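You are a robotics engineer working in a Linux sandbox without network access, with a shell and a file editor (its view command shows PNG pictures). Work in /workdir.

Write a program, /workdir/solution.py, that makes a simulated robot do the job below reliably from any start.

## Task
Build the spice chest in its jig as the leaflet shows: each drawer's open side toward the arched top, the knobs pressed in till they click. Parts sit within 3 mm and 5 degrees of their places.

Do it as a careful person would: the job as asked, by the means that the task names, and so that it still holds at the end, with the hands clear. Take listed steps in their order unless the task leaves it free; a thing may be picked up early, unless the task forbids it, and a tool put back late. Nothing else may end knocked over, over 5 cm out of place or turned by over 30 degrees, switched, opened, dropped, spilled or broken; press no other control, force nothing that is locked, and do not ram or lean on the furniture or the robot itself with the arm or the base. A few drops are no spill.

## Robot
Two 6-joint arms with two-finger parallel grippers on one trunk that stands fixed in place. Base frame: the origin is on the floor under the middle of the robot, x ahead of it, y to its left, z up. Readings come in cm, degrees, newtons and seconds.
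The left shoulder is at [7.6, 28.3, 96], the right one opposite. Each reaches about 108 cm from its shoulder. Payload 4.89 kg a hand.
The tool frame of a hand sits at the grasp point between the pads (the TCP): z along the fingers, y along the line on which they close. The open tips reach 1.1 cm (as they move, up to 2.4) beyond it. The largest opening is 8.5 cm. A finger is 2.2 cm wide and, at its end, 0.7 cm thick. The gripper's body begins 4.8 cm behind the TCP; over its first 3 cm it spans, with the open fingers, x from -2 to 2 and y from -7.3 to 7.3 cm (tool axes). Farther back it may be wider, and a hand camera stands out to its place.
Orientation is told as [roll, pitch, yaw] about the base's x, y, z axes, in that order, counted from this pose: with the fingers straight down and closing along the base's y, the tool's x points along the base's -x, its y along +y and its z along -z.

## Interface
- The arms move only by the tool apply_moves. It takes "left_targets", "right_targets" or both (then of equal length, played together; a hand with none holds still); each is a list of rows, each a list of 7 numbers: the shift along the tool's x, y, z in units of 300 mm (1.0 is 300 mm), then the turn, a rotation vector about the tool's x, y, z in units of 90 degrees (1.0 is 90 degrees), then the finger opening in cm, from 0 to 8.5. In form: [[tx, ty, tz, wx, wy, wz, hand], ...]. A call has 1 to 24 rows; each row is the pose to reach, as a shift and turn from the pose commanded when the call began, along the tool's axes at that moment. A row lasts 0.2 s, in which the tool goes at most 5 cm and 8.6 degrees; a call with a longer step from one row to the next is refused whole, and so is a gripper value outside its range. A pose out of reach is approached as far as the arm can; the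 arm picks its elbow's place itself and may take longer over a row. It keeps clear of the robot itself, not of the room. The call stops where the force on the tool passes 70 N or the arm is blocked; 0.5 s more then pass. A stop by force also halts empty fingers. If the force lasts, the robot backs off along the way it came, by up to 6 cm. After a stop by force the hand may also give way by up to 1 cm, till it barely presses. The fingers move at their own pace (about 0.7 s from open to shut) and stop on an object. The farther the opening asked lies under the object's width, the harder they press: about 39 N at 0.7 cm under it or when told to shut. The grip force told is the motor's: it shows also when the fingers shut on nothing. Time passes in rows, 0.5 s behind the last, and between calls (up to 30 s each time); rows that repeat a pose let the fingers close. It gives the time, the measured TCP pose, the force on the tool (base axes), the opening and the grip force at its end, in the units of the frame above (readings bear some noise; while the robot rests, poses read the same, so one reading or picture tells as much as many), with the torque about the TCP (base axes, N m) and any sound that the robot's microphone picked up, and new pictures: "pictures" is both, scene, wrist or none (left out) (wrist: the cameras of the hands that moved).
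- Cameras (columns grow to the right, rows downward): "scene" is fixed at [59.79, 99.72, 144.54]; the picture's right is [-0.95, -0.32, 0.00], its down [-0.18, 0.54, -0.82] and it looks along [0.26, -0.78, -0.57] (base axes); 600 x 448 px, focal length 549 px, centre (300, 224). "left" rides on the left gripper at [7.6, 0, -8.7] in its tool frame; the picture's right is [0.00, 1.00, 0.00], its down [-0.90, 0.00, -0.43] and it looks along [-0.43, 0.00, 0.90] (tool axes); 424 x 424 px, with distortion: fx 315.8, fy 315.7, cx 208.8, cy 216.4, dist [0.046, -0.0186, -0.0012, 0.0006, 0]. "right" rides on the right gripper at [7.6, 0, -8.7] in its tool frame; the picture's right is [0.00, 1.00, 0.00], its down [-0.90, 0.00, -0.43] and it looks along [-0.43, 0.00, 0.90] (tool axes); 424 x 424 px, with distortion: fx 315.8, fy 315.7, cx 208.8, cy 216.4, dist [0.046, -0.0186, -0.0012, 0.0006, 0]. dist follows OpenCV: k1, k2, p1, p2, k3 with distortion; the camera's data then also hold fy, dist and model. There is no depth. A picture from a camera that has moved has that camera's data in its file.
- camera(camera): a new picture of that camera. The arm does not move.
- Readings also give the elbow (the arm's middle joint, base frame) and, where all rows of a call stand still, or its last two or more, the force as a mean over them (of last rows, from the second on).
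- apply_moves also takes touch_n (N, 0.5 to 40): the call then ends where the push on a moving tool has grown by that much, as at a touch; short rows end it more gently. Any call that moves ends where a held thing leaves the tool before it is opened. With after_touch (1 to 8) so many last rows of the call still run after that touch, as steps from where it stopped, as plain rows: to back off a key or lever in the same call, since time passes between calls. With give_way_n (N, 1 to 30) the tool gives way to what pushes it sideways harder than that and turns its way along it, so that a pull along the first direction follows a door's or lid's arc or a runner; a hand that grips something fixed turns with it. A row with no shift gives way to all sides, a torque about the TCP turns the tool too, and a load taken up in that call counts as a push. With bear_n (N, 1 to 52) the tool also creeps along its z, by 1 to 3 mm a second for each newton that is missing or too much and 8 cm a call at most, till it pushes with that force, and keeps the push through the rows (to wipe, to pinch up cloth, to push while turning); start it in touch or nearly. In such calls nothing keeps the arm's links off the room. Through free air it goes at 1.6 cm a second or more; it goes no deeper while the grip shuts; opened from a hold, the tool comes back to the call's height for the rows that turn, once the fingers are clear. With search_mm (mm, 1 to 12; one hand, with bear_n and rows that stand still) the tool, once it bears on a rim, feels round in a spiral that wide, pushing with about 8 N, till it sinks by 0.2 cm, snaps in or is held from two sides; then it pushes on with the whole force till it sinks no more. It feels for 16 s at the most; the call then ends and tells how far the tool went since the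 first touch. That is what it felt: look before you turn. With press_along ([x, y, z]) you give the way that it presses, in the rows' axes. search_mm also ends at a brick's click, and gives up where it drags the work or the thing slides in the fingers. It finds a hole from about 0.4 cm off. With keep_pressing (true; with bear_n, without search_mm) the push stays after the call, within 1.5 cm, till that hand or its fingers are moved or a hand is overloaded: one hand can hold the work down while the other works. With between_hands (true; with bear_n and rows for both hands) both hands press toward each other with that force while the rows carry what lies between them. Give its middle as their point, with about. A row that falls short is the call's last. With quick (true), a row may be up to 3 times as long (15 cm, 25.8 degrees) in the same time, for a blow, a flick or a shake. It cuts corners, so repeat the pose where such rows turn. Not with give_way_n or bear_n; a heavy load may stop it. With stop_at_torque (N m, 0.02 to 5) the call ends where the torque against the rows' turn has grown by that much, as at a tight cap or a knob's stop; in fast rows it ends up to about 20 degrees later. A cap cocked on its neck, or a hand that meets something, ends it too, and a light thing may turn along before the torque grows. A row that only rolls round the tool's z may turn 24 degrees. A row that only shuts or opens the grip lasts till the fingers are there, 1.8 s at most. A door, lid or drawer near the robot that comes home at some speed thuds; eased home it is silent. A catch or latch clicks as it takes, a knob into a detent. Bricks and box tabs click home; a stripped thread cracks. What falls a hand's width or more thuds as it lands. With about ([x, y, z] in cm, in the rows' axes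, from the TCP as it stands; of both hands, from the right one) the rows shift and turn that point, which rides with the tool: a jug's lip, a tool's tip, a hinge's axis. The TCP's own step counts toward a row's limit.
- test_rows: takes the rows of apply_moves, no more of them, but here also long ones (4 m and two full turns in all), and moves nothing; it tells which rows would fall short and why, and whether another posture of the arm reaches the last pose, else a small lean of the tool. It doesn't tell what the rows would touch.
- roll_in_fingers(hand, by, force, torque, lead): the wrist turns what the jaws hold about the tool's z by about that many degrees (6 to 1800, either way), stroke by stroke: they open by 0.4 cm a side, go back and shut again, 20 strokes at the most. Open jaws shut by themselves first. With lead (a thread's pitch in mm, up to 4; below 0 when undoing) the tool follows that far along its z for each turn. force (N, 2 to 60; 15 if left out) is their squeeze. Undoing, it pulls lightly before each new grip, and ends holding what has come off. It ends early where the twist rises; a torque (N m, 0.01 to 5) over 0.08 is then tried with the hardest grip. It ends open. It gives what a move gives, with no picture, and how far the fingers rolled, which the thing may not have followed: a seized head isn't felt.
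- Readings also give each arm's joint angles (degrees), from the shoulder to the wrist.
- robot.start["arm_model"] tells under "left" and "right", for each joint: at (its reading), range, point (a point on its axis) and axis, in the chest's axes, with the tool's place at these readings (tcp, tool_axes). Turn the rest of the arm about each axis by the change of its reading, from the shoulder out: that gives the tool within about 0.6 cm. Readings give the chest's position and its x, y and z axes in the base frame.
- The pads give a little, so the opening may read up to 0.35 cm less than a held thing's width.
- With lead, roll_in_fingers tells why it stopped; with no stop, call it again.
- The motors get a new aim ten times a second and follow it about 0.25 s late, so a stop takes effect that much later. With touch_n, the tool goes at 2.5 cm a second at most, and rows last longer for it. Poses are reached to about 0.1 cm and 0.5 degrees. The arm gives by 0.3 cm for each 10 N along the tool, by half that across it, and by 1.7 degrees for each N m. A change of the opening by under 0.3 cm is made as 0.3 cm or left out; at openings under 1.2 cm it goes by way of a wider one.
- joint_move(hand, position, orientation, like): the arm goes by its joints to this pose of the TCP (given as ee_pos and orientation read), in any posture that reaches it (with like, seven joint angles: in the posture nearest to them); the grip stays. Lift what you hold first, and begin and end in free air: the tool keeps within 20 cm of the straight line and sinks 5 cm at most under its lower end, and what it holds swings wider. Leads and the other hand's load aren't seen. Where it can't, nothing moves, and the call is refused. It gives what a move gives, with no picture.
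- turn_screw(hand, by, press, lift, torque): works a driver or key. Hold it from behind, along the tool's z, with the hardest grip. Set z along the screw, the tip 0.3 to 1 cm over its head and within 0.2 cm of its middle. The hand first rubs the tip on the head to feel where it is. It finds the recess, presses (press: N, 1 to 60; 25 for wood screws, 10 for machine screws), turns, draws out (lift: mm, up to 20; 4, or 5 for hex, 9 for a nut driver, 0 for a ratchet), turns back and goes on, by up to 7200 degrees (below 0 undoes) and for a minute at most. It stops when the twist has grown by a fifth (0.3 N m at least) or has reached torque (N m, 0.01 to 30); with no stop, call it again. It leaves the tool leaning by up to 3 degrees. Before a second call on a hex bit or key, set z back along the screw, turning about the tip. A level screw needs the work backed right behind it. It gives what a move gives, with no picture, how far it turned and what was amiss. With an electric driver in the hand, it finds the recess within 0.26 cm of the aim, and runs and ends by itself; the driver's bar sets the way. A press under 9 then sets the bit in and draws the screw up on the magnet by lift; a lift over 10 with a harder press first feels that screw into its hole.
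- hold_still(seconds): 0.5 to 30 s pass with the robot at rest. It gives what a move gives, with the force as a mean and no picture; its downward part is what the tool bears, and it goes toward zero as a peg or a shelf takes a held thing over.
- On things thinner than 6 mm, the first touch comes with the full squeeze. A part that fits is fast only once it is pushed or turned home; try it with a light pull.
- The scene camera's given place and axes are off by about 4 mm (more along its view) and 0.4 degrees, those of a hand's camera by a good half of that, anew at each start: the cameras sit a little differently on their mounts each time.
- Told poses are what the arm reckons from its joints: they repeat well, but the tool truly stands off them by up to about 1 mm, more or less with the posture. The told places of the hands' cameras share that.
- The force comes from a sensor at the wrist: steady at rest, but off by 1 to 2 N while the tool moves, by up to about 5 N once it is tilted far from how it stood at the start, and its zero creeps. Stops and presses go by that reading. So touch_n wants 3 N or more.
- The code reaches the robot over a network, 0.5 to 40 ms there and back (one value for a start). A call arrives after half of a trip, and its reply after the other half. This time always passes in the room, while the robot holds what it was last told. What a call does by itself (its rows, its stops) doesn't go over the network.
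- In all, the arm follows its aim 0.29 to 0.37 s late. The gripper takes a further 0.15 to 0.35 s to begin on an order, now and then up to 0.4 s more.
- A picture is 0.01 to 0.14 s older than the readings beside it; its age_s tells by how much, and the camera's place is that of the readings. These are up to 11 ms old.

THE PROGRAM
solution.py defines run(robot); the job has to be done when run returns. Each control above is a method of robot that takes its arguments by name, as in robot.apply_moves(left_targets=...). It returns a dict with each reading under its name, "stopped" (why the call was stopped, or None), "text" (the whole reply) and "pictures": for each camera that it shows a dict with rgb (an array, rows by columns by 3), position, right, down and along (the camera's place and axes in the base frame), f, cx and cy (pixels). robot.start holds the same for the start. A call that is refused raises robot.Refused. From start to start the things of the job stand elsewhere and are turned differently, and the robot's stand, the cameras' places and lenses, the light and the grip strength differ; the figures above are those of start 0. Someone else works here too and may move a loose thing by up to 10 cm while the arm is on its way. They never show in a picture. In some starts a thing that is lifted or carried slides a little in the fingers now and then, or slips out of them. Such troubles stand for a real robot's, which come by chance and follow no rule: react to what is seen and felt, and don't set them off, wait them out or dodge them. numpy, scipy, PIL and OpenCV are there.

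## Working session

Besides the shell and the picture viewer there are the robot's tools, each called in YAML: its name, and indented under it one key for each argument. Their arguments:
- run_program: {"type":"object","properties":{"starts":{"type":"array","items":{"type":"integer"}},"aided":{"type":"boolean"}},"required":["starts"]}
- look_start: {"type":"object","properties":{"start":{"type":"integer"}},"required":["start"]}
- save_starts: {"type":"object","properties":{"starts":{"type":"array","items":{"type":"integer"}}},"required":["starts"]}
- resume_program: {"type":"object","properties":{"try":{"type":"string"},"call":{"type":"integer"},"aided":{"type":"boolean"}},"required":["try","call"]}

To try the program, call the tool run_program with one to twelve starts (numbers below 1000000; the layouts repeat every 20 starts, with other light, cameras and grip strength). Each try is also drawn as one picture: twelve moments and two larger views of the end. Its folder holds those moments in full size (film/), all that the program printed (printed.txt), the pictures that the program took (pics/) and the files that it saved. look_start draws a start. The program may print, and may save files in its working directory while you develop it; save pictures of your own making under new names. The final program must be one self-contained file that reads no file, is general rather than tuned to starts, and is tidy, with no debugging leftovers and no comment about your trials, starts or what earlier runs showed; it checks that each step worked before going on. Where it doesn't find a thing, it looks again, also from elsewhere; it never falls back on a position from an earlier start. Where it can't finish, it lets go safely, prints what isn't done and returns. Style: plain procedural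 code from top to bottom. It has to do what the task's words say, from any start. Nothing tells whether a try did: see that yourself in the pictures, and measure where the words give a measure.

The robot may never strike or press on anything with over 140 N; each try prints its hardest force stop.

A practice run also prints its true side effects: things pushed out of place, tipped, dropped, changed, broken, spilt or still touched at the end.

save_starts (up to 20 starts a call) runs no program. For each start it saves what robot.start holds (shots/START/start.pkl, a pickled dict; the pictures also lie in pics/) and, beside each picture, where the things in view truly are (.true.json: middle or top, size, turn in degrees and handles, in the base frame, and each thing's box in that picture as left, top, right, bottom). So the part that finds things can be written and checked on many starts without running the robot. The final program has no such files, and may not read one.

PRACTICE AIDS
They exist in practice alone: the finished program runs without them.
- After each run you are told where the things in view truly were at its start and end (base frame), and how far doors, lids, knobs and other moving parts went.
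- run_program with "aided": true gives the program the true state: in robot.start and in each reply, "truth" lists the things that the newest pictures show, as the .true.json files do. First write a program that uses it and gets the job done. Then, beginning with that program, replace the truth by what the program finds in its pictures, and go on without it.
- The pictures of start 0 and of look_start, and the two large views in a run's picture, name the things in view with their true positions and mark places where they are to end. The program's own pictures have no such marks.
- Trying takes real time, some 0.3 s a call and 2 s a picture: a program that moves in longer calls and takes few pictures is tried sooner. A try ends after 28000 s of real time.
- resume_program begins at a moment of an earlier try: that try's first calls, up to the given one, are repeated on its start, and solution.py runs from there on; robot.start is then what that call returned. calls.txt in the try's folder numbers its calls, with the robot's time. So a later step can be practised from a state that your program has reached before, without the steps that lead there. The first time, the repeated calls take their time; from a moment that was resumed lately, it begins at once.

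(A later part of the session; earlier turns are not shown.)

```bash
cd /workdir/dev; cat p4_parts.py p5_plan.py
```

```text
# ---------------------------------------------------------------- the kit's shapes

# A board's origin is the middle of its top edge: x along it, z up, its slots toward +y.
# For each kind: half length, half thickness, height.
BOARDS = {"side": (7.075, 0.485, 7.9), "end": (11.12, 0.5, 7.2), "shelf": (11.12, 0.4, 7.2), "divider": (5.55, 0.4, 7.2)}
RACK_ORDER = ("divider", "side", "divider", "side", "end", "shelf", "end")
RACK_PITCH, RACK_FLOOR, RACK = 3.9, 0.8, box((-14.2, -5.2, 0), (14.2, 5.2, 2.3))
JIG = {"plate": ((-10.6, -16.0, -2.4), (12.5, 16.0, -1.5)), "back": ((-7.9, -12.95, -1.5), (7.9, 12.95, 0)),
       "arch": ((7.9, -8.0, -1.5), (12.1, 8.0, 0)), "near fence": ((-9.4, -7.9, -1.5), (-7.9, 7.9, -0.7)),
       "side fences": ((-5.0, -14.5, -1.5), (5.0, 14.5, -0.7)), "far fences": ((7.9, -13.7, -1.5), (9.4, 13.7, -0.7))}
SIDE_Y, END_X, DIVIDER_Y, CHEST_HEIGHT, BACK_TOP = 11.65, 5.8, 3.85, 7.2, 2.33
TENON, NOTCH, BEVEL = 0.48, 0.435, 0.1
# A drawer's origin is the middle of its front, which faces up; its open side is toward +y.
DRAWER, WALL, PLATE, HOLE = (3.4, 2.4, 7.2), 0.35, 1.2, 0.4
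BLOCK = (4.15, 7.0, 2.1)
# A knob's origin is the middle of its head, with the peg toward -z. Its outline as (z, radius):
KNOB = np.array([(-2.5, 0.25), (-2.38, 0.37), (-1.6, 0.37), (-1.599, 0.62), (-1.2, 0.5), (-0.7, 0.5),
                 (-0.4, 0.97), (0.4, 0.97), (0.7, 0.58)])
STANDING = spread(0.5, 0.5, 0.05, 0.2, 0.2, 4.0)
SEATED = spread(0.06, 0.06, 0.02, 0.3, 0.1, 0.4)


def circle(x, y, z, radius, corners=14):
    """A hole's outline."""
    angles = -np.arange(corners) * 2 * np.pi / corners
    return np.c_[x + radius * np.cos(angles), y + radius * np.sin(angles), np.full(corners, z)]


def prism(corners, height, against, gap=0.25):
    """The edges of an upright prism whose top, at z = 0, has these corners (x, y) counterclockwise."""
    top = np.c_[corners, np.zeros(len(corners))]
    ways = np.roll(top, -1, 0) - top
    walls = [np.cross(unit(way), Z) for way in ways]
    edges = [rim(top, Z, BRIGHT, against, gap)]
    for k, corner in enumerate(top):
        if np.cross(walls[k - 1], walls[k])[2] > 0.5:
            edges.append(edge(corner, corner - height * Z, walls[k - 1], walls[k], EITHER, against, 0.35))
    return np.vstack(edges)


def back_board(pose):
    """The arched back; its origin is the middle of its upper face, with x toward the arch."""
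    outline = rim(oblong(-7.9, 7.9, -12.95, 12.95, 0), Z, UNUSED, DEEPER)
    edges = [outline[(outline[:, 0] < 7.89) | (np.abs(outline[:, 1]) > 8.6)]]
    for y in (SIDE_Y, -SIDE_Y):
        edges.append(rim(oblong(-7.14, 7.14, y - 0.54, y + 0.54, 0)[::-1], Z, BRIGHT, BRIGHT, 0.25))
    return {"kind": "back", "pose": pose, "edges": np.vstack(edges), "spread": STANDING,
            "boxes": [box((-7.9, -12.95, -1.5), (7.9, 12.95, -0.15))]}


def board(kind, pose, against=REDDER):
    length, half, height = BOARDS[kind]
    slots = {"side": [(END_X, 0.39, 0.475, 0.5), (0, 0.29, 0.375, 0.5), (-END_X, 0.39, 0.475, 0.5)],
             "end": [(DIVIDER_Y, NOTCH, NOTCH, 0.3), (-DIVIDER_Y, NOTCH, NOTCH, 0.3)]}.get(kind, [])
    reach = length + TENON * (kind in ("end", "shelf"))
    tail = [(length, -half), (length, half)]
    if reach > length:
        tail[1:1] = [(length, 0.15 - half), (reach, 0.07 - half), (reach, half - 0.07), (length, half - 0.15)]
    corners = list(tail)
    for x, mouth, root, depth in slots:
        corners += [(x + mouth, half), (x + root, half - depth), (x - root, half - depth), (x - mouth, half)]
    edges = [prism(corners + [(-x, -y) for x, y in tail], height - BEVEL, against)]
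    notches = {"shelf": [(DIVIDER_Y, 0.0), (-DIVIDER_Y, 0.0)], "divider": [(0.0, -height)]}.get(kind, [])
    for side in (1, -1):
        edges.append(edge((-length, side * half, BEVEL - height), (length, side * half, BEVEL - height), side * Y, -Z, UNUSED, against, 0.35))
    for x, z in notches:
        edges = [rows[(np.abs(rows[:, 0] - x) > NOTCH) | (np.abs(rows[:, 2] - z) > 0.2)] for rows in edges]
        for end in (1, -1):
            at = x + end * NOTCH
            edges += [edge((at, side * half, z), (at, side * half, -height / 2), side * Y, -end * X, EITHER, EITHER, 0.35) for side in (1, -1)]
            edges += [edge((at, -half, 0), (at, half, 0), Z, -end * X, BRIGHT, EITHER, 0.2)] * (z == 0)
    gaps = [(x, mouth) for x, mouth, _, _ in slots] + [(x, NOTCH) for x, z in notches if z == 0]
    cuts = sorted([-length, length] + [x + side * mouth for x, mouth in gaps for side in (1, -1)])
    boxes = [box((x0, -half, -height), (x1, half, 0)) for x0, x1 in zip(cuts[::2], cuts[1::2])]
    boxes += [box((-length, -half, -height), (length, half - slots[0][3], 0) if slots else (length, half, -height / 2))]
    boxes += [box((end * length, 0.13 - half, -height), (end * reach, half - 0.13, 0)) for end in (1, -1) if reach > length]
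    return {"kind": kind, "pose": pose, "edges": np.vstack(edges), "boxes": boxes, "spread": STANDING,
            "hull": box((-reach, -half, -height), (reach, half, 0))}


def drawer(pose, against=CREAMER):
    x, y, height = DRAWER
    edges = [prism([(-x, -y), (x, -y), (x, y), (-x, y)], height, against), rim(circle(0, 0, 0, HOLE), Z, BRIGHT, BRIGHT),
             rim(oblong(-x, x, -y, y, BEVEL - height)[::-1], -Z, EITHER, against, 0.35),
             rim([(a, y, b) for a, b, _ in oblong(WALL - x, x - WALL, WALL - height, -PLATE, 0)], Y, BRIGHT, BRIGHT)]
    hull = box((-x, -y, -height), (x, y, 0))
    return {"kind": "drawer", "pose": pose, "edges": np.vstack(edges), "boxes": [hull], "hull": hull, "spread": STANDING}


def knob(pose, against=BROWNER):
    """The turned knob as 24 flat facets all round; only its outline against the background is used."""
    slopes = [unit((z1 - z0, 0, r0 - r1)) for (z0, r0), (z1, r1) in zip(KNOB, KNOB[1:])]
    left, right = turn(Z, -7.5), turn(Z, 7.5)
    rows = [edge((r0, 0, z0), (r1, 0, z1), carry(left, normal), carry(right, normal), UNUSED, against, 0.15)
            for (z0, r0), (z1, r1), normal in zip(KNOB, KNOB[1:], slopes) if z1 - z0 > 0.2]
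    rows += [edge((r, -0.21 * r, z), (r, 0.21 * r, z), below, above, UNUSED, against)[:1 + (r > 0.8)]
             for (z, r), below, above in zip(KNOB, [-Z] + slopes, slopes + [Z]) if np.cross(above, below)[1] > 0.1]
    rows = np.vstack(rows)
    edges = [np.c_[carry(turn(Z, yaw), rows[:, :12].reshape(-1, 3)).reshape(-1, 12), rows[:, 12:]] for yaw in range(0, 360, 15)]
    boxes = [box((-0.92 * r, -0.38 * r, z0), (0.92 * r, 0.38 * r, z1), turn(Z, yaw))
             for r, z0, z1 in ((1.0, -0.4, 0.4), (0.5, -1.6, 0.7), (0.37, -2.38, -1.6)) for yaw in (0, 45, 90, 135)]
    return {"kind": "knob", "pose": pose, "edges": np.vstack(edges), "boxes": boxes, "spread": STANDING,
            "hull": box((-0.9, -0.9, -2.5), (0.9, 0.9, 0.7))}


def block(pose, against=CREAMER):
    """The empty knob holder that lies among the parts."""
    x, y, height = BLOCK
    hull = box((-x, -y, -height), (x, y, 0))
    return {"kind": "block", "pose": pose, "edges": prism([(-x, -y), (x, -y), (x, y), (-x, y)], height, against),
            "boxes": [hull], "hull": hull, "spread": STANDING}
# ---------------------------------------------------------------- keeping clear

def hand_balls(width):
    """Balls (x, y, z, radius) that wrap the gripper, in its own axes."""
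    tip, pad = tip_reach(width), width / 2
    finger = [(x, pad + 0.35, tip - 0.35, 0.35) for x in (-0.7, 0, 0.7)] + [(x, pad + 0.35, tip, 0) for x in (-1.1, 1.1)]
    finger += [(x, pad + 0.65, tip - back, 0.65) for x in (-0.5, 0.5) for back in (1.2, 2.0, 2.8, 3.6)]
    finger += [(x, pad + 1.6, tip - 5.2, 1.5) for x in (-0.6, 0.6)]
    finger += [(0, (pad + 2.3) * (1 - part) + 6.0 * part, (tip - 5.2) * (1 - part) - 8.0 * part, 1.7) for part in (0.3, 0.65, 1)]
    balls = finger + [(x, -y, z, r) for x, y, z, r in finger] + [(0, y, -7.0, 2.4) for y in (-2.5, 0, 2.5)]
    balls += [(x, y, -11.4, 2.0) for x, y, _ in circle(0, 0, 0, 2.3, 6)]
    balls += [(8.2, 0, -10.0, 2.4), (5.5, 0, -11.5, 1.3), (-4.4, 0, -9.6, 2.3), (-4.4, 0, -11.5, 2.3)]
    return np.array(balls + [(0, 0, z, 4.6) for z in (-14.5, -18.0, -21.0, -24.2, -27.0)])


def arm_balls(hand, tool, width, least_bend=0.0):
    joints = joints_of(hand, tool, least_bend)
    if joints is None:
        return None
    knee, end, first, wrist = arm_points(hand, joints)[1]
    links = [knee + (end - knee) * part for part in np.linspace(0, 1, 9)]
    links += [end + (first - end) * part for part in (-0.15, 0.35, 0.7)]
    links += [first + (wrist - first) * part for part in (-0.3, 0.1, 0.5)]
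    balls = hand_balls(width)
    return np.vstack([np.c_[carry(tool, balls[:, :3]), balls[:, 3]], np.c_[links, np.full(len(links), 5.2)]])


def hull_of(thing, margin=0.0):
    return thing["pose"] @ thing["hull"][0], thing["hull"][1] + margin


def obstacles(hand, skip=(), booked=()):
    """What this arm has to keep clear of: boxes, and the other arm as it stands and in the booked poses."""
    skip = [*skip, S["held"][hand]]
    boxes = [b for name, b in S["fixtures"].items() if not any(name == s for s in skip if isinstance(s, str))]
    boxes += [hull_of(thing, 0.0 if thing["kind"] in BOARDS or "place" in thing else 0.2)
              for thing in S["things"] if not any(thing is s for s in skip)]
    other = [arm_balls(OTHER[hand], pose, S["grip"][OTHER[hand]]) for pose in (S["command"][OTHER[hand]], *booked)]
    other = np.vstack([balls for balls in other if balls is not None] + [[0, 0, -100, 0]])
    return np.array([inverse(pose) for pose, _ in boxes]), np.array([half for _, half in boxes]), other


def box_gaps(points, backs, halves):
    """The distance of each point from the nearest box, negative inside it."""
    over = np.abs(points @ backs[:, :3, :3].transpose(0, 2, 1) + backs[:, None, :3, 3]) - halves[:, None]
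    return (np.linalg.norm(np.maximum(over, 0), axis=2) + np.minimum(over.max(2), 0)).min(0)


def ball_gap(balls, others):
    return (np.linalg.norm(balls[:, None, :3] - others[:, :3], axis=2) - balls[:, 3:] - others[:, 3]).min()


def clearance(hand, tool, width, room, load=None, least_bend=0.0, ignore_other=False):
    """The arm's least distance from anything in this pose; far below zero where it is out of reach."""
    balls = arm_balls(hand, tool, width, least_bend)
    if balls is None:
        return -99.0
    if load is not None:
        balls = np.vstack([balls, np.c_[carry(tool, load), np.full(len(load), 0.8)]])
    backs, halves, other = room
    least = (box_gaps(balls[:, :3], backs, halves) - balls[:, 3]).min()
    return least if ignore_other else min(least, ball_gap(balls, other) - 2.5)


def load_points(hand):
    """Points over what the hand holds, in the tool's axes, also as it would hang after sliding a little."""
    part = S["held"][hand]
    if part is None:
        return None
    middle, half = part["hull"]
    grid = itertools.product(*[np.linspace(-h, h, max(2, int(h * 1.2) + 1)) for h in half])
    grid = np.array(list(grid))
    return carry(inverse(part["grasp"]) @ middle, np.vstack([grid, grid - 2.0 * part["pose"][2, :3]]))


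def drawn_back(hand, pose, height):
    """The pose raised by that much, and brought in toward the shoulder as far as the reach demands."""
    inward = unit((S["shoulder"][hand] - pose[:3, 3]) * (1, 1, 0))
    for back in np.arange(0, 12.0, 0.2):
        raised = shift(*(inward * back + height * Z)) @ pose
        if joints_of(hand, raised, 10.0) is not None:
            return raised
    return pose


def way_to(hand, goal):
    start, room, load, width = S["command"][hand], obstacles(hand), load_points(hand), S["grip"][hand]
    need = min(0.5, *(clearance(hand, pose, width, room, load) - 0.05 for pose in (start, goal)))
    if clearance(hand, goal, width, room, load) < -0.3:
        return None
    top = max(start[2, 3], goal[2, 3])
    routes = [[]]
    for height in (0, 3, 7, 12, 18, 25):
        ups = [drawn_back(hand, pose, top + height - pose[2, 3]) for pose in (start, goal)]
        routes += [ups[:1], ups[1:], ups]
    escapes = [start @ shift(z=-8.0), shift(y=-10.0 * INWARD[hand]) @ start, shift(x=-10.0) @ start]
    for height in (6, 14):
        routes += [[escape, drawn_back(hand, escape, height), drawn_back(hand, goal, height)] for escape in escapes]
        routes += [[drawn_back(hand, start, height), rest_pose(hand, 62.0, 35.0), drawn_back(hand, goal, height)]]
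    for route in routes:
        stops = [start] + [pose for pose in route if min(apart(pose, start)[0], apart(pose, goal)[0]) > 0.5] + [goal]
        legs = [sweep(hand, a, b) for a, b in zip(stops, stops[1:])]
        if all(leg is not None for leg in legs):
            poses = sum(legs, [])
            if all(clearance(hand, pose, width, room, load) >= need for pose in poses):
                return poses
    return None


def rest_pose(hand, x=52.0, y=50.0):
    return shift(x, -INWARD[hand] * y, 104.0) @ DOWN


def travel(hand, goal):
    """Brings the hand to the pose through free air; the other arm gives way if it has to."""
    way, balls = way_to(hand, goal), arm_balls(hand, goal, S["grip"][hand])
    if balls is not None and S["held"][OTHER[hand]] is None and (way is None or ball_gap(balls, obstacles(hand)[2]) < 4.0):
        retreat = way_to(OTHER[hand], rest_pose(OTHER[hand]))
        if retreat is not None:
            settle(OTHER[hand], retreat)
            way = way_to(hand, goal)
    if way is None:
        raise Trouble(f"the {hand} arm has no free way")
    stopped = settle(hand, way)
    if stopped or apart(tool_pose(hand), goal)[0] > 1.0:
        raise Trouble(f"the {hand} arm stopped on its way: {stopped}")


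# ---------------------------------------------------------------- looking

LENS = shift(7.55, 0.0, -8.73) @ turn(Y, -25.47) @ turn(Z, 90.0)


def look(name):
    picture = S["robot"].camera(camera=name)["pictures"][name]
    view = make_view(name, picture)
    for hand in OTHER:
        view["blockers"] += hand_boxes(tool_pose(hand), opening(hand))
    keep(view, picture)  #DBG
    return view


def eye_pose(target, distance, yaw, tilt, roll=0.0):
    """The tool pose whose camera looks at the target, leaning from straight down by tilt toward yaw."""
    stance = turn(Z, yaw) @ turn(X, roll) @ turn(Y, 25.47 - tilt) @ DOWN
    camera = stance @ LENS
    return shift(*(np.asarray(target) - camera[:3, 2] * distance - camera[:3, 3])) @ stance


def look_from(hand, tools, target, booked=(), screens=()):
    """A picture of the target from the first of these tool poses that the arm can take, or None."""
    room = obstacles(hand, booked=booked)
    for tool in tools:
        if (clearance(hand, tool, 8.5, room, None, 20.0, not booked) > 1.0
                and not hidden((tool @ LENS)[:3, 3], np.array([target]), list(screens), 0.1)[0]):
            try:
                if S["grip"][hand] < 8.5:
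                    set_grip(hand, 8.5)
                travel(hand, tool)
            except Trouble:
                continue
            return look(hand)
    return None


def look_at(hand, target, distance, yaws, tilts, rolls=(0,), booked=(), screens=()):
    choices = itertools.product((0, 4, 9), rolls, tilts, yaws)
    return look_from(hand, (eye_pose(target, distance + more, yaw, tilt, roll) for more, roll, tilt, yaw in choices), target, booked, screens)


def look_closely(target, wish, earlier, screens, distances=(20, 27, 36)):
    """A close picture from a new direction; wish gives the cost of each direction from the target to the camera."""
    hand = min(OTHER, key=lambda hand: np.linalg.norm(target - S["shoulder"][hand]))
    options = []
    for turned, tilt, roll, distance in itertools.product(range(-90, 91, 15), range(10, 61, 10), (0, -20, 20, -35, 35), distances):
        tool = eye_pose(target, distance, bearing(hand, target) + turned, tilt, roll)
        sight = -(tool @ LENS)[:3, 2]
        alike = sum(max(0.0, -sight @ view["told"][:3, 2] - 0.8) for view in earlier)
        change = 0.3 * S["mishaps"] * S["dice"].random()
        options.append((wish(sight) + 5 * alike + change + abs(turned) / 400 + abs(roll) / 150 + distance / 25, tool))
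    return look_from(hand, [tool for _, tool in sorted(options, key=lambda option: option[0])], target, screens=screens)


def bearing(hand, point):
    """The direction from the shoulder to a point."""
    way = np.asarray(point)[:2] - S["shoulder"][hand][:2]
    return np.degrees(np.arctan2(way[1], way[0]))
```

```bash
cd /workdir/dev; cat p8_steps.py
```

```text
# ---------------------------------------------------------------- taking parts and setting them in

CELLS = [(x, y) for x in (2.85, -2.85) for y in (7.7, 0.0, -7.7)]
KNOB_RISE = 1.6
# The leaflet's steps: the kind of part, and its places as x, y and heading in the back board's axes.
STEPS = [("side", [(0, SIDE_Y, 180)]), ("side", [(0, -SIDE_Y, 0)]),
         ("end", [(END_X, 0, 90)]), ("end", [(-END_X, 0, -90)]), ("shelf", [(0, 0, 90), (0, 0, -90)]),
         ("divider", [(0, DIVIDER_Y, 0), (0, DIVIDER_Y, 180)]), ("divider", [(0, -DIVIDER_Y, 0), (0, -DIVIDER_Y, 180)]),
         ("drawer", [(x, y, -90) for x, y in CELLS]), ("knob", [(x, y, 0) for x, y in CELLS])]


def open_places():
    """The kind of part and the free places of the first step that is not done."""
    for kind, spots in STEPS:
        height = CHEST_HEIGHT + KNOB_RISE * (kind == "knob")
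        places = [shift(x, y, height) @ turn(Z, yaw) for x, y, yaw in spots if (kind, x, y) not in S["placed"]]
        if places:
            return kind, places
    return None, []


def footprint(part, pose):
    half = np.abs(pose[:2, :3]) @ part["hull"][1]
    return pose[:2, 3] - half, pose[:2, 3] + half


def seat_of(part, place):
    """Where the part belongs, given how the boards that guide it truly stand; place is in the back board's axes."""
    if part["kind"] == "knob":
        holes = [other["pose"][:3, 3] for other in S["placed"].values() if other["kind"] == "drawer"]
        hole = min(holes, key=lambda hole: np.linalg.norm(hole - (S["back"]["pose"] @ place)[:3, 3]))
        return shift(*hole) @ shift(z=KNOB_RISE) @ turn(Z, heading(place))
    low, high = footprint(part, place)
    rows, wants = list(np.diag([0.3, 0.3, 3.0])), [0.0] * 3
    for other in S["placed"].values():
        other_low, other_high = footprint(other, other["place"])
        a, b = np.maximum(low - 0.25, other_low), np.minimum(high + 0.25, other_high)
        if other is not part and other["kind"] in BOARDS and np.all(a < b):
            for point in (0.8 * a + 0.2 * b, 0.2 * a + 0.8 * b):
                moved = carry(inverse(S["back"]["pose"]) @ other["pose"] @ inverse(other["place"]), (*point, CHEST_HEIGHT))
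                x, y = point - place[:2, 3]
                weight = 1 / np.maximum(b - a, 0.5)
                rows += [weight[0] * np.array([1, 0, -y]), weight[1] * np.array([0, 1, x])]
                wants += list(weight * (moved[:2] - point))
    x, y, yaw = np.linalg.lstsq(np.array(rows), wants, rcond=None)[0]
    return S["back"]["pose"] @ shift(x, y) @ place @ turn(Z, np.degrees(yaw))


def with_part(room, part, pose):
    middle, half = part["hull"]
    return np.vstack([room[0], [inverse(pose @ middle)]]), np.vstack([room[1], half]), room[2]


def board_grasp(part, seat):
    """The least awkward hold on a board's top edge that suits both where it stands and its seat, or None."""
    room = obstacles("left", [part, "unseen"])
    at_rack, at_seat = with_part(room, part, part["pose"]), with_part(room, part, seat)
    offsets = {"divider": (2.85, -2.85), "side": (0, 2.9, -2.9)}.get(part["kind"], (0, 1.8, -1.8, 6, -6, 8, -8))
    options = [(abs(tilt) / 12 + abs(offset) / 3 + 1.2 * (1.5 - depth) + abs(lean), tilt, offset, depth, flip, lean)
               for tilt in range(-48, 49, 4) for offset in offsets
               for depth in (1.5, 1.0, 0.3, -0.4) for flip in (0, 180) for lean in (0, 2, 4, 5, 6, 7, 8, 9, 10)]
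    away = np.sign(part["pose"][:3, 1] @ (part["pose"][:3, 3] - S["shoulder"]["left"]))
    slot = shift(z=4.5)
    for _, tilt, offset, depth, flip, lean in sorted(options):
        grasp = shift(offset, 0, -depth) @ turn(Y, tilt) @ turn(Z, flip) @ DOWN
        tool = part["pose"] @ inverse(slot) @ turn(X, away * lean) @ slot @ grasp
        if tool[2, 2] < -0.45 and joints_of("left", tool, 13.0) is not None and joints_of("left", lifted(seat @ grasp, 10.0), 15.0) is not None and all(
                clearance("left", pose, width, space, ignore_other=True) > 0.15 - 0.02 * lean
                for pose, width, space in ((tool, 2.4 + 0.04 * lean, at_rack), (seat @ grasp, 2.2, at_seat), (lifted(seat @ grasp, 10.0), 1.0, room))):
            dbg("grasp", part["kind"], "tilt", tilt, "offset", offset, "depth", depth, "flip", flip, "lean", lean)  #DBG
            return grasp, inverse(part["pose"]) @ tool, 2.4 + 0.04 * lean
    return None


def check_held(hand):
    part = S["held"][hand]
    if opening(hand) < 0.5 or part["bound for"] is not None and abs(opening(hand) - part["width"]) > 0.45:
        raise Trouble(f"the {part['kind']} is not rightly in the fingers")


def close_on(hand, part, grasp, wide):
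    """Looks at the part once more from just above, and closes the fingers on it."""
    kind = part["kind"]
    back = shift(*upward(part["pose"] @ grasp) * (2.0 if kind == "knob" else 4.2))
    set_grip(hand, wide)
    travel(hand, drawn_back(hand, back @ part["pose"] @ grasp, 1.5 if kind == "knob" else 2.3))
    before = part["pose"]  #DBG
    there = refit([look(hand)], part, 0.45, (-2, 0, 2), 15)
    dbg("before pick", kind, hand, part["score"], part["seen"], (part["pose"] - before)[:3, 3], rotvec(part["pose"] @ inverse(before)))  #DBG
    if not there:
        lose(part)
        raise Trouble(f"the {kind} is not where it was")
    if kind == "knob":
        part["pose"] = min(same_poses(kind, part["pose"]), key=lambda pose: apart(pose @ grasp, S["command"][hand])[1])
    tool = part["pose"] @ grasp
    if settle(hand, line(S["command"][hand], back @ tool, 1.0) + line(back @ tool, tool, 0.45), touch_n=7.0):
        dbg("met", S["reading"]["stopped"], force(hand), (tool_pose(hand) - tool)[:3, 3])  #DBG
        settle(hand, line(S["command"][hand], back @ tool, 0.5))
        lose(part)
        raise Trouble("the fingers met something on their way down")
    set_grip(hand, 0.0)
    dbg("gripped", opening(hand), force(hand), torque(hand), (tool_pose(hand) - tool)[:3, 3])  #DBG
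    return tool


def take(hand, part, grasp, width, place=None, approach=None, wide=None):
    """Takes the part up, bound for that place or for none. The fingers may come at it from a slightly other pose."""
    tool = close_on(hand, part, grasp if approach is None else approach, wide or open_width(width))
    part.update({"grasp": grasp, "width": width - 0.1, "bound for": place, "taken from": part["pose"], "offered": False})
    S["held"][hand] = part
    check_held(hand)
    out = shift(*upward(tool) * (2.0 if part["kind"] in BOARDS else 3.0)) @ tool
    stopped = settle(hand, line(tool, out, 0.5) + line(out, drawn_back(hand, out, 4.0 if part["kind"] == "knob" else 8.5), 1.5), touch_n=15.0)
    dbg("lifted", stopped, opening(hand), force(hand))  #DBG
    if stopped:
        raise Trouble(f"the {part['kind']} is caught")
    check_held(hand)


def let_go(hand):
    set_grip(hand, open_width(opening(hand)))
    S["held"][hand] = None
    tool = S["command"][hand]
    settle(hand, line(tool, drawn_back(hand, shift(*upward(tool) * 1.5) @ tool, 4.0), 1.2))


def put_down(hand, pose):
    """Sets the held part down on the bench till it touches."""
    tool = pose @ S["held"][hand]["grasp"]
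    travel(hand, lifted(tool, 4.0))
    check_held(hand)
    stopped = play(hand, line(lifted(tool, 4.0), lifted(tool, 0.5), 0.45) + [lifted(tool, z) for z in (0.3, 0.15, 0.05, 0, 0, 0)], touch_n=4.0)
    dbg("put down", stopped is not None, tool[:3, 3], (tool_pose(hand) - tool)[:3, 3], force(hand))  #DBG
    let_go(hand)


def hand_over(giver):
    """Passes a board that cannot be stood up as it is held to the other hand, which takes it by its top edge."""
    part, taker, options = S["held"][giver], OTHER[giver], []
    part["offered"] = True
    for bother, grasp, width in board_holds(part):
        balls = [np.c_[carry(pose, some[:, :3]), some[:, 3]] for pose, some in ((grasp, hand_balls(3.0)), (part["grasp"], hand_balls(8.5)))]
        if can_stand(grasp) and bother < 4.0 and ball_gap(*balls) > 0.5:
            level = turn(Y, 90) @ inverse(frame(part["hull"][0][:3, 3], grasp[:3, 2] + part["grasp"][:3, 2]))
            for yaw in range(0, 360, 15):
                pose = shift(73.0, 0.0, 97.0) @ turn(Z, yaw) @ level
                options.append((bother / 2 + strain(giver, pose @ part["grasp"]) + strain(taker, pose @ grasp), pose, grasp, width))
    rooms = {hand: obstacles(hand, [part]) for hand in OTHER}
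    for cost, pose, grasp, width in sorted([option for option in options if option[0] < np.inf], key=lambda option: option[0]):
        tools = {giver: pose @ part["grasp"], taker: pose @ grasp}
        above = lifted(shift(*upward(tools[taker]) * 4.2) @ tools[taker], 2.3)
        gaps = [ball_gap(arm_balls(giver, tools[giver], S["grip"][giver]), balls) if balls is not None else -1.0
                for balls in (arm_balls(taker, tools[taker], 3.0), arm_balls(taker, above, 3.0))]
        if gaps[0] > 0.5 and gaps[1] > 2.5 and all(clearance(hand, tools[hand], 8.5, rooms[hand], ignore_other=True) > 1.0 for hand in OTHER):
            dbg("hand over", giver, cost, grasp[:3, 3], grasp[:3, 2], gaps)  #DBG
            travel(giver, tools[giver])
            check_held(giver)
            close_on(taker, part, grasp, 3.0)
            if abs(opening(taker) - width) > 0.45:
                let_go(taker)
                raise Trouble("the second hand missed the board")
            set_grip(giver, open_width(opening(giver)))
            S["held"].update({giver: None, taker: part})
            part.update(grasp=grasp, width=width - 0.1)
            settle(giver, line(tools[giver], tools[giver] @ shift(z=-7.0), 1.0))
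            return travel(giver, rest_pose(giver))
    raise Trouble("the board cannot be passed to the other hand")


def put_aside(hand):
    """Sets the held part down on a free spot, as it hangs in the fingers; a board is stood on its edge if it can be."""
    part, room = S["held"][hand], obstacles(hand)
    hanging = part["pose"]
    if part["kind"] in BOARDS:
        if not can_stand(part["grasp"]) and not part["offered"]:
            return hand_over(hand)
        hanging = np.eye(4) if can_stand(part["grasp"]) else part["taken from"]
    middle, half = hull_of(dict(part, pose=hanging))
    hanging = shift(*(np.abs(middle[2, :3]) @ half * Z - middle[:3, 3])) @ hanging
    options = [(strain(hand, pose @ part["grasp"]) + 0.1 * order + apart(pose, part["pose"])[1] / 200, pose)
               for order, spot in enumerate(free_spots(part)) for yaw in range(-180, 180, 15)
               for pose in [shift(*spot) @ turn(Z, yaw) @ hanging]]
    for cost, pose in sorted(options, key=lambda option: option[0]):
        lying = dict(part, pose=pose)
        middle, half = hull_of(lying)
        if (cost < np.inf and middle[0, 3] - np.abs(middle[0, :3]) @ half > 62.0 and gap_round(lying, ("bench", part)) > 2.0
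                and clearance(hand, lifted(pose @ part["grasp"], 0.3), open_width(opening(hand)), room, ignore_other=True) > 0.0):
            put_down(hand, pose)
            return lose(part)
    raise Trouble(f"there is no room to put the {part['kind']} down")


def renew(views):
    """Takes the pictures again; each keeps what has been learnt of its camera's true place."""
    views[:] = [dict(look(view["name"]), nudge=view["nudge"]) for view in views]
    return views


def measure_held(hand, views):
    """Fits the held part and the chest to the same pictures, and learns how the part sits in the fingers."""
    part, tool = S["held"][hand], tool_pose(hand)
    closing = part["grasp"][:3, 1]
    square = np.round(closing) if part["kind"] != "knob" else unit(closing * (1, 1, 0))
    part["pose"] = tool @ inverse(turn(np.degrees(np.cross(closing, square))) @ part["grasp"])
    before = part["pose"]  #DBG
    chest = [S["back"], *S["placed"].values()]
    far, swing, grain = {"knob": (0.6, 5.0, 0.1), "drawer": (1.5, 2.5, 0.15)}.get(part["kind"], (1.8, 1.2, 0.15))
    part["spread"] = spread(0.3, 0.15, 0.3, 0.15, 3 * swing, 0.2, part["grasp"])
    pivot, stayed, slid = tool @ shift(z=1.0), dict(part), dict(part)
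    fit([dict(view) for view in views], [stayed], (4, 3, 2), chest, loose=0.8)
    for swings in (np.arange(-6, 7) * swing, np.arange(-90, 91, 2 * swing)):
        poses = [lifted(pivot @ turn(Y, angle) @ inverse(pivot) @ part["pose"], -sag * far / 1.8) for angle in swings for sag in range(5)]
        search(views, slid, chest, poses, (unit(np.cross(tool[:3, 1], Z)) * far, Z * far / 3.6), grain)
        fit([dict(view) for view in views], [slid], (4, 3, 2), chest, loose=0.8)
        if max(stayed["score"], slid["score"]) > 0.62:
            break
    part["pose"] = (slid if slid["score"] > stayed["score"] + 0.02 else stayed)["pose"]
    fit(views, [part, *chest], (4, 3, 2, 1.5), loose=0.8)
    step = inverse(before) @ part["pose"]  #DBG
    dbg("held", part["score"], part["seen"], step[:3, 3], rotvec(step), stayed["score"], slid["score"], [round(b["score"], 1) for b in chest if b["seen"] > 30 and b["score"] < 0.7])  #DBG
    if part["score"] < (0.6 if part["kind"] == "knob" else 0.4):
        raise Trouble(f"the {part['kind']} in the fingers was not made out")
    earlier, part["grasp"] = part["grasp"], inverse(part["pose"]) @ tool
    if apart(earlier, part["grasp"])[1] > 14.0:
        raise Trouble(f"the {part['kind']} has turned in the fingers")


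def watch(hand, part, seat, entry):
    """Brings the other hand's camera to where it sees the held part meet its place."""
    watcher, kind = OTHER[hand], part["kind"]
    booked = [lifted(seat, z) @ part["grasp"] for z in (DROP if kind == "drawer" else 0, entry + 1)]
    target = carry(lifted(seat, entry + 0.4) @ part["hull"][0], (0, 0, -part["hull"][1][2]))
    side = -1 if watcher == "left" else 1
    best = {"knob": 50, "drawer": 40}.get(kind, 65 if abs(seat[0, 0]) > 0.7 else 15)
    yaws = side * np.array(sorted(range(-20, 101, 10), key=lambda yaw: abs(yaw - best)))
    screens = hand_boxes(booked[1], part["width"])
    for some in (yaws[:5], yaws):
        view = look_at(watcher, target, 21.0 if kind == "knob" else 28.0, some, (58, 50, 42) if kind == "knob" else (50, 42, 58), booked=booked, screens=screens)
        if view:
            return [view]
    return []


def against_chest(kind, pose):
    """A part as it shows in front of the chest."""
    return make(kind, pose, {"drawer": BRIGHT, "knob": DARK}.get(kind, EITHER))


def entry_of(kind):
    """How far above its seat a part meets its guides."""
    return {"side": 0.7, "knob": 0.9}.get(kind, CHEST_HEIGHT)


def set_in(hand):
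    """Lowers the held part into its place, as far as the fingers can go with it, and lets go."""
    part = S["held"][hand]
    place, entry, lowest = part["bound for"], entry_of(part["kind"]), {"drawer": DROP, "knob": 0.2}.get(part["kind"], 0.0)
    seat = seat_of(part, place)
    if min(clearance(hand, lifted(seat, z) @ part["grasp"], part["width"] + 1.0, obstacles(hand), ignore_other=True) for z in (lowest, entry + 1.5)) < -0.4:
        return put_aside(hand)
    part.update(against_chest(part["kind"], part["pose"]))
    travel(hand, drawn_back(hand, lifted(seat, entry) @ part["grasp"], 3.0 if part["kind"] == "knob" else 4.2))
    check_held(hand)
    views = watch(hand, part, seat, entry) + [look(hand)]
    measure_held(hand, views)
    for attempt, (dx, dy) in enumerate([(0, 0), (0, 0.03), (0, -0.06), (0.06, 0), (-0.06, 0), (0, 0.08)]):
        hover = lifted(seat_of(part, place), entry + 0.7) @ part["grasp"]
        settle(hand, line(S["command"][hand], lifted(hover, 0.6), 1.0) + [lifted(hover, 0.3), hover], touch_n=6.0)
        check_held(hand)
        free, free_torque = force(hand), torque(hand)
        measure_held(hand, renew(views))
        seat = seat_of(part, place)
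        miss = inverse(lifted(seat, entry + 0.7)) @ part["pose"]  #DBG
        dbg("aim off", miss[:3, 3], rotvec(miss), "seat", (inverse(S["back"]["pose"]) @ seat)[:3, 3])  #DBG
        tool = seat @ shift(dx, dy) @ part["grasp"]
        way = [lifted(tool, entry + z) for z in (0.5, 0.3, 0.15, 0, -0.1, -0.2, -0.3, -0.4, -0.5, -0.5, -0.5, -0.5)]
        stopped = play(hand, way, touch_n=12.0)
        push, twisting = force(hand) - free, (torque(hand) - free_torque) @ tool[:3, 1]
        miss = inverse(lifted(seat, entry - 0.5)) @ part["pose"]  #DBG
        dbg("probe", attempt, stopped, push, twisting, miss[:3, 3], rotvec(miss))  #DBG
        check_held(hand)
        if not stopped and push[2] < 2.2 and abs(twisting) < 0.2:
            if entry > 2.0:
                stopped = settle(hand, line(way[-1], lifted(tool, entry - 1.3), 0.3), touch_n=6.0)
                measure_held(hand, renew(views))
                miss = inverse(lifted(seat, entry - 1.3)) @ part["pose"]  #DBG
                dbg("inside", stopped is not None, miss[:3, 3], rotvec(miss), force(hand) - free)  #DBG
                tool = seat_of(part, place) @ part["grasp"]
                play(hand, [lifted(tool, entry - 1.3)] * 2)
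            way = line(S["command"][hand], lifted(tool, lowest + 0.2), 0.35) + [lifted(tool, lowest + z) for z in (0.1, 0, 0, 0, 0)]
            stopped = play(hand, way, touch_n=7.0)
            dbg("down", stopped is not None, (inverse(seat) @ part["pose"])[:3, 3], force(hand) - free, torque(hand) - free_torque)  #DBG
            let_go(hand)
            S["views"] = renew(views)
            return note_placed(part, place)
        settle(hand, line(S["command"][hand], lifted(tool, entry + 1.2), 0.5))
    raise Trouble(f"the {part['kind']} does not go in")


def press(point, newtons):
    """Presses straight down on a point with shut fingers."""
    options = []
    for hand, tilt, turned, flip in itertools.product(OTHER, range(0, 46, 5), (0, -20, 20), (0, 180)):
        stance = shift(*point) @ turn(Z, bearing(hand, point) + turned) @ turn(Y, -tilt) @ turn(Z, flip) @ DOWN
        tool = stance @ shift(1.1 * np.sign(np.round(stance[2, 0], 3)), 0, -tip_reach(0.0))
        distance, angle = apart(tool, S["command"][hand])
        options.append((strain(hand, tool) + tilt / 8 + distance / 30 + angle / 200, hand, tool))
    for cost, hand, tool in sorted(options, key=lambda option: option[0]):
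        if cost < np.inf and clearance(hand, lifted(tool, 1.5), 0.0, obstacles(hand), ignore_other=True) > 0.5:
            set_grip(hand, 0.0)
            travel(hand, lifted(tool, 1.5))
            way = [lifted(tool, z) for z in (1.1, 0.7, 0.4, *np.linspace(0.2, -0.8 - newtons / 18, 21))]
            stopped = play(hand, way, touch_n=newtons)
            dbg("press", hand, rotvec(tool @ inverse(DOWN)), stopped is not None, (tool_pose(hand) - tool)[:3, 3], force(hand), S["heard"])  #DBG
            settle(hand, line(S["command"][hand], drawn_back(hand, tool, 3.0), 1.0))
            return
    raise Trouble("no hand can press there")


def measure_seated(part, views):
    """Measures how a part stands in its place: its highest point and how far that is over where it belongs, or None twice."""
    chest = [S["back"]] + [other for other in S["placed"].values() if other is not part]
    seat = seat_of(part, part["place"])
    if part["kind"] != "knob":
        heights = np.r_[0, np.arange(0.15, max(part["pose"][2, 3] - seat[2, 3], 0) + 0.7, 0.15)]
        tilts = (0,) if part["kind"] == "drawer" or heights[-1] < 1 else (0, -1, 1, -2, 2)
        search(views, part, chest, [lifted(seat, z) @ turn(Y, tilt) for z in heights for tilt in tilts], (0.15 * X,), 0.15)
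    part["spread"] = spread(0.1, 0.1, 0.2, 1.0, 0.5, 0.5)
    fit(views, [part, *chest], (4, 3, 2, 1.5), loose=0.8)
    part["spread"] = SEATED
    miss = inverse(S["back"]["pose"] @ part["place"]) @ part["pose"]  #DBG
    dbg("PLACED", part["kind"], part["place"][:2, 3], part["score"], part["seen"], miss[:3, 3], rotvec(miss))  #DBG
    if part["score"] < 0.5 or part["seen"] < 25:
        return None, None
    reach = {"knob": 0.0, "drawer": 1.8}.get(part["kind"], part["hull"][1][0] - 3.0)
    tops = carry(part["pose"], [(end * reach, 0, 0) for end in (1, -1)])
    top = tops[np.argmax(tops[:, 2])]
    return top + 0.7 * Z * (part["kind"] == "knob"), top[2] - seat[2, 3]


def chest_views(point, change=0):
    """A picture from each hand of this point of the chest."""
    yaws = np.roll([45, 60, 30, 15], change)
    views = [look_at(hand, point, 26.0, INWARD[hand] * yaws, np.roll((45, 55, 35), change)) for hand in OTHER]
    return [view for view in views if view]


def note_placed(part, place):
    part.update(place=place, sure=False)
    S["placed"][(part["kind"], *place[:2, 3])] = part
    S["heard"] = ""


def note_loose(part):
    del S["placed"][(part["kind"], *part.pop("place")[:2, 3])]
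    part.update(make(part["kind"], part["pose"]))


def make_sure(part):
    """Sees to it that a part is right down in its place, and a knob clicked in."""
    pushes, unseen = [30.0, 35.0, 42.0, 50.0], 0
    while True:
        views, S["views"] = S["views"] or chest_views(part["pose"][:3, 3], unseen), []
        top, proud = measure_seated(part, views)
        if top is None:
            unseen += 1
            if unseen > 2:
                note_loose(part)
                lose(part)
                raise Trouble(f"the {part['kind']} was not made out in its place")
        elif proud < 0.15 and (part["kind"] != "knob" or not pushes):
            break
        elif not pushes:
            note_loose(part)
            raise Trouble(f"the {part['kind']} does not go home")
        else:
            press(top, pushes.pop(0))
            if part["kind"] == "knob" and ("snap" in S["heard"] or "click" in S["heard"]):
                part["pose"] = lifted(part["pose"], -proud)
                break
    part["sure"], S["mishaps"] = True, 0
    checkpoint(str(len(S["placed"])))  #DBG


# ---------------------------------------------------------------- fetching parts

def take_anyhow(part):
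    """Takes the part in any hold at all, so as to put it aside."""
    ways = board_holds(part) if part["kind"] in BOARDS else rough_holds(part)
    picks = usable(part, part["pose"], ways=ways) if ways else {}
    if not picks:
        raise Trouble(f"the {part['kind']} cannot be taken as it lies")
    hand, number = min(picks, key=lambda key: picks[key][0])
    part["pose"] = picks[hand, number][1]
    dbg("plan rough", part["kind"], hand, part["pose"][:3, 3], picks[hand, number][0], ways[number][2])  #DBG
    take(hand, part, *ways[number][1:])


def fetch_board(kind, places):
    """Takes up the board that has to be turned least for its place; one that has fallen goes first."""
    boards = [part for part in loose(kind) if part.get("fallen")] or loose(kind)
    part, place = min(itertools.product(boards, places), key=lambda pair: apart(S["back"]["pose"] @ pair[1], pair[0]["pose"])[1])
    hold = board_grasp(part, seat_of(part, place))
    if hold is None:
        return take_anyhow(part)
    take("left", part, hold[0], 2 * BOARDS[kind][1], place, *hold[1:])


def fetch(kind, places):
    """Takes up a drawer or a knob for one of the places or, if no hold suits that, brings it to lie better."""
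    _, part, place = pairing(loose(kind), places)[0]
    part = inspect(part)
    place = next((place for _, other, place in pairing(loose(kind), places) if other is part), place)
    picks, seats = usable(part, part["pose"]), {} if part.get("doubt") else seat_holds(part, place)
    key, rest = best_of(picks, seats)[1], None
    if key is None:
        key, rest = resting_place(part, picks, seats)
    if key is None:
        return take_anyhow(part)
    hand, (_, grasp, width) = key[0], holds(kind)[key[1]]
    part["pose"] = picks[key][1]
    dbg("plan", kind, hand, part["pose"][:3, 3], "tilt", np.degrees(np.arccos(-(part["pose"] @ grasp)[2, 2])), np.degrees(np.arccos(-grasp[2, 2])), "camera up", grasp[2, 0], width, "via", None if rest is None else rest[:3, 3], place[:2, 3])  #DBG
    if rest is None:
        spin = heading(seats[key][1]) - heading(place) if kind == "knob" else 0.0
        take(hand, part, grasp, width, place @ turn(Z, spin))
    else:
        take(hand, part, grasp, width)
        put_down(hand, rest)
```

```bash
cd /workdir/dev; cat p7_holds.py p9_run.py
```

```text
# ---------------------------------------------------------------- choosing holds

DROP = 3.1


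def holds(kind):
    """Ways to hold a drawer or a knob: how awkward it is, the tool's pose in the part's axes, the part's width."""
    ways = []
    for tilt, flip in itertools.product(np.arange(-180, 180, 7.5), (0, 180)):
        stance = turn(Y, tilt) @ turn(Z, flip) @ DOWN
        if kind == "drawer":
            middle = shift(z=-1.5 if abs(tilt) < 90 else 1.5 - DRAWER[2])
            ways += [(bother, middle @ turn(Z, yaw) @ stance @ shift(z=0.9 - tip_reach(width)), width)
                     for bother, yaw, width in ((0.0, 90, 2 * DRAWER[0]), (0.8, 0, 2 * DRAWER[1]))]
        elif tilt >= 0:
            spots = [(0.0, 0, 0.85), (0.3, 0.48, 0.62), (0.3, -0.48, 0.62)] + [(2.0, x, 0.25) for x in (0.55, -0.55) if tilt > 120]
            ways += [(bother, stance @ shift(x, 0, z - tip_reach(2.0)), 2.0) for bother, x, z in spots]
    return ways


def same_poses(kind, pose):
    """A knob looks the same however it is turned about its peg: the turns at which fingers can close on it level."""
    if kind != "knob":
        return [pose]
    if abs(pose[2, 2]) > 0.85:
        return [pose @ turn(Z, spin) for spin in range(0, 360, 15)]
    return [pose @ turn(Z, np.degrees(np.arctan2(pose[2, 1], pose[2, 0])))]


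def strain(hand, tool):
    """How awkward a tool pose is for the arm."""
    joints = joints_of(hand, tool, 15.0) if tool[2, 2] < -0.45 else None
    if joints is None:
        return np.inf
    return (np.degrees(np.arccos(min(1, -tool[2, 2]))) / 40) ** 2 + 3 * np.exp((10 - joints[2]) / 12) + (joints[4] / 55) ** 4 + (joints[5] / 150) ** 4


def open_width(width):
    return min(8.5, width + 1.4)


def rough_holds(part):
    """Holds askew to the part as it lies, which will do to move it to a better spot."""
    ways, standard = [], holds(part["kind"])
    lying = same_poses(part["kind"], part["pose"])[0]
    for skew in (*range(-75, 0, 15), *range(15, 91, 15)):
        askew = inverse(lying) @ spun(dict(part, pose=lying), skew)
        for bother, grasp, width in standard:
            if (lying @ askew @ grasp)[2, 2] < -0.45:
                points = carry(inverse(askew @ grasp), part["edges"][:, :3])
                between = points[(np.abs(points[:, 0]) < 1.4) & (points[:, 2] < 3.0), 1]
                if np.ptp(between) < 7.8:
                    ways += [(bother + 2 * abs(np.sin(np.radians(2 * skew))) + 2 * abs(x),
                              askew @ grasp @ shift(x, (between.max() + between.min()) / 2), np.ptp(between)) for x in (0, 0.5, -0.5)]
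    return ways


def board_holds(part):
    """Holds on a board however it lies: by its faces at any edge, or across its width."""
    (middle, size), (length, half, height), ways = part["hull"], BOARDS[part["kind"]], []
    for tilt, flip, along in itertools.product(range(-60, 61, 15), (0, 180), (0, 0.3, -0.3, 0.6, -0.6, 0.95, -0.95)):
        rims = [(turn(Y, 90 * k), size[::2][k % 2], size[::2][1 - k % 2]) for k in range(4)]
        tips = [(1.2 * (3 - depth), way @ shift(along * span, 0, reach - depth), 2 * half) for way, span, reach in rims for depth in (3, 2, 1)]
        tips += [(abs(tilt) / 15, turn(X, face) @ shift(along * length, 0, 0.15 - half + 1.1 * abs(np.sin(np.radians(tilt)))), height)
                 for face in (90, -90) if abs(tilt) < 40 and abs(along) < 0.9]
        for bother, tip, width in tips:
            grasp = middle @ tip @ turn(Y, tilt) @ turn(Z, flip) @ DOWN @ shift(z=-tip_reach(width))
            balls = hand_balls(open_width(width))
            if np.all(box_gaps(carry(grasp, balls[:, :3]), inverse(middle)[None], size[None]) > balls[:, 3] + 0.1):
                ways.append((bother + 4 * abs(along) + abs(tilt) / 45 + 8 * (not can_stand(grasp)), grasp, width))
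    return ways


def can_stand(grasp):
    """Whether a board in this hold can be stood on its lower edge."""
    return grasp[2, 2] < -0.49


def usable(part, pose, rise=0.0, among=None, ways=None):
    """The holds that an arm can take on the part in this pose, and that much higher, as {(hand, number): (cost, pose)}."""
    poses, found = same_poses(part["kind"], pose)[:1 if ways else None], {}
    ways = ways or holds(part["kind"])
    rooms = {hand: obstacles(hand, [part]) for hand in OTHER}
    for hand, number in itertools.product(OTHER, range(len(ways))) if among is None else among:
        bother, grasp, width = ways[number]
        costs = [strain(hand, pose @ grasp) for pose in poses]
        for best in np.argsort(costs)[:8]:
            tool = poses[best] @ grasp
            if costs[best] < np.inf and joints_of(hand, lifted(tool, rise), 12.0) is not None and all(
                    clearance(hand, shift(*z * upward(tool)) @ tool, w, rooms[hand], ignore_other=True) > 0.05
                    for z, w in ((0, open_width(width)), (0, width), (3, open_width(width)))):
                found[hand, number] = costs[best] + bother / 2 + 0.3 * S["mishaps"] * S["dice"].random(), poses[best]
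                break
    return found


def seat_holds(part, place, among=None):
    """The holds with which the part can be set into its place and let go there."""
    low, rise = (DROP, CHEST_HEIGHT - DROP + 1.0) if part["kind"] == "drawer" else (0.3, 2.0)
    return {key: (cost, lifted(pose, -low)) for key, (cost, pose) in usable(part, lifted(seat_of(part, place), low), rise, among).items()}


def best_of(first, second):
    """The cost and the key of the cheapest hold that is in both collections."""
    return min([(first[key][0] + second[key][0], key) for key in first if key in second], default=(np.inf, None))


def pairing(parts, places):
    """Shares the places out so that few parts need a second hold. Returns (cost, part, place), the easiest first."""
    picks = [usable(part, part["pose"]) for part in parts]
    seats = [seat_holds(parts[0], place, set().union(*picks)) for place in places]
    costs = np.array([[min(best_of(pick, seat)[0], 20.0) if pick else 50.0 for seat in seats] for pick in picks])
    dbg("pairing", costs.round(0).tolist())  #DBG
    return sorted([(costs[i, j], parts[i], places[j]) for i, j in zip(*linear_sum_assignment(costs))], key=lambda entry: entry[0])


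def free_spots(part):
    """Places on the bench with room all round, the handiest first."""
    spots = carry(S["back"]["pose"], [(x, y, -BACK_TOP) for x in np.arange(-18, 16, 3.0) for y in np.arange(-51, 52, 3.0)])
    backs, halves, _ = obstacles("left", [part, "bench"])
    room, best = (4.0, (-15, 20, 0)) if part["kind"] in BOARDS else (np.linalg.norm(part["hull"][1][:2]) + 3.5, (-8, -20, 0))
    spots = spots[box_gaps(spots + 0.5 * Z, backs, halves) > room]
    chosen = []
    for spot in spots[np.argsort(np.linalg.norm(spots - carry(S["back"]["pose"], best), axis=1))]:
        if all(np.linalg.norm(spot - other) > 7 for other in chosen):
            chosen.append(spot)
    return chosen[:16]


def resting_place(part, picks, seats):
    """Where to put the part down with one of the picks, so that one of the seat's holds can take it from there."""
    if not picks:
        return None, None
    ways = holds(part["kind"])
    picks, seats = ({key: among[key] for key in sorted(among, key=lambda key: among[key][0])[:24]} for among in (picks, seats))
    for rest in [way for _, group in rests(part["kind"]) for way in group if way[2, 2] > -0.5 and (part["kind"] != "knob" or way[2, 2] < 0.5)]:
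        options = []
        for order, spot in enumerate(free_spots(part)):
            for yaw in range(0, 360, 15):
                pose = same_poses(part["kind"], shift(*spot) @ turn(Z, yaw) @ rest)[0]
                costs = [min([among[hand, n][0] + strain(hand, pose @ ways[n][1]) for hand, n in among], default=0.0) for among in (picks, seats)]
                options.append((sum(costs) + 0.05 * order, pose))
        for cost, pose in sorted(options, key=lambda option: option[0])[:60]:
            if cost < np.inf:
                key = best_of(picks, usable(part, lifted(pose, 0.05), 4.0, picks))[1]
                if key and (not seats or usable(part, pose, 4.0, seats)):
                    return key, pose
    return resting_place(part, picks, {}) if seats else (None, None)


# ---------------------------------------------------------------- mishaps

def find_in_place(views, kind):
    """Notes a part that has dropped into a free place of the chest."""
    due, places = open_places()
    for place in places * (due == kind):
        part = against_chest(kind, lifted(S["back"]["pose"] @ place, CHEST_HEIGHT * (kind == "drawer")))
        part["place"] = place
        top, proud = measure_seated(part, views)
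        if top is not None and part["score"] > 0.72 and (proud < 0.2 or kind not in BOARDS) and missing(kind):
            S["things"].append(part)
            return note_placed(part, place)


def seek(part):
    """Looks round the spot where a part was last known to be, and then farther afield, till it shows."""
    kind, wanted, views = part["kind"], missing(part["kind"]), []
    middle = hull_of(part)[0][:3, 3] * (1, 1, 0) + (BENCH + 3.0) * Z
    for distances in [(34, 40)] * 3 + [(46, 52)] * 3:
        view = look_closely(middle, lambda sight: 2 * abs(sight[2] - 0.85), views, [], distances)
        views += [view] if view else []
        if view and len(views) >= 3:
            find_in_place(views[-4:], kind)
            update(views[-4:])
            if missing(kind) >= max(wanted, 1) and kind != "knob":
                find_fallen(views[-4:], kind, part["pose"])
            if missing(kind) < max(wanted, 1):
                break
    else:
        if kind in BOARDS:
            raise Trouble(f"the {kind} board is not to be seen")
        look_over([kind])
    dbg("seek", kind, missing(kind) < wanted, len(views))  #DBG
    S["lost"] = [other for other in S["lost"] if other is not part]


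def recover():
    """After a mishap: finds out whether a part is still in the fingers, and gets the hands clear."""
    for hand in OTHER:
        part, rise = S["held"][hand], 6.0 * (S["command"][hand][2, 3] < BENCH + 20)
        if part is not None:
            play(hand, [S["command"][hand]] * 5)
            if opening(hand) < 0.5:
                dbg("LOST", part["kind"], opening(hand), tool_pose(hand)[:3, 3], part["pose"][:3, 3])  #DBG
                S["held"][hand] = None
                lose(part)
            else:
                middle, half = hull_of(part)
                rise = BENCH + BACK_TOP + CHEST_HEIGHT + 2.0 - middle[2, 3] + np.abs(middle[2, :3]) @ half
                if abs(opening(hand) - part["width"]) > 0.45 or S["mishaps"] % 3 == 0:
                    part["bound for"] = None
        if rise > 0:
            settle(hand, line(S["command"][hand], drawn_back(hand, S["command"][hand], rise), 1.0), touch_n=25.0)


# ---------------------------------------------------------------- the job

def next_step():
    """Does the next thing that is to be done. Returns whether the chest is finished."""
    hand = next((hand for hand in OTHER if S["held"][hand] is not None), None)
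    unsure = [part for part in S["placed"].values() if not part["sure"]]
    kind, places = open_places()
    if hand and S["held"][hand]["bound for"] is None:
        put_aside(hand)
    elif hand:
        set_in(hand)
    elif S["lost"]:
        seek(S["lost"][0])
    elif unsure:
        make_sure(unsure[0])
    elif not places:
        return True
    elif not loose(kind):
        look_over([kind])
        if not loose(kind):
            raise Trouble(f"no {kind} is to be seen")
    elif kind in BOARDS:
        fetch_board(kind, places)
    else:
        fetch(kind, places)
    return False


def build():
    """Works through the leaflet, and goes at a step afresh after each mishap."""
    upset = False
    for _ in range(200):
        try:
            if upset:
                recover()
            upset = False
            if next_step():
                return
        except (Trouble, S["robot"].Refused) as trouble:
            dbg("TROUBLE", trouble, S["reading"]["stopped"])  #DBG
            upset = True
            S["mishaps"] += 1
            if S["mishaps"] > 9:
                raise
    raise Trouble("the work does not come to an end")


def run(robot):
    begin(robot)
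    survey()
    travel("left", rest_pose("left"))
    look_over(["block", "drawer"])
    del S["fixtures"]["unseen"]
    checkpoint("survey")  #DBG
    build()
    for hand in OTHER:
        travel(hand, rest_pose(hand))
    dbg("DONE")  #DBG
```

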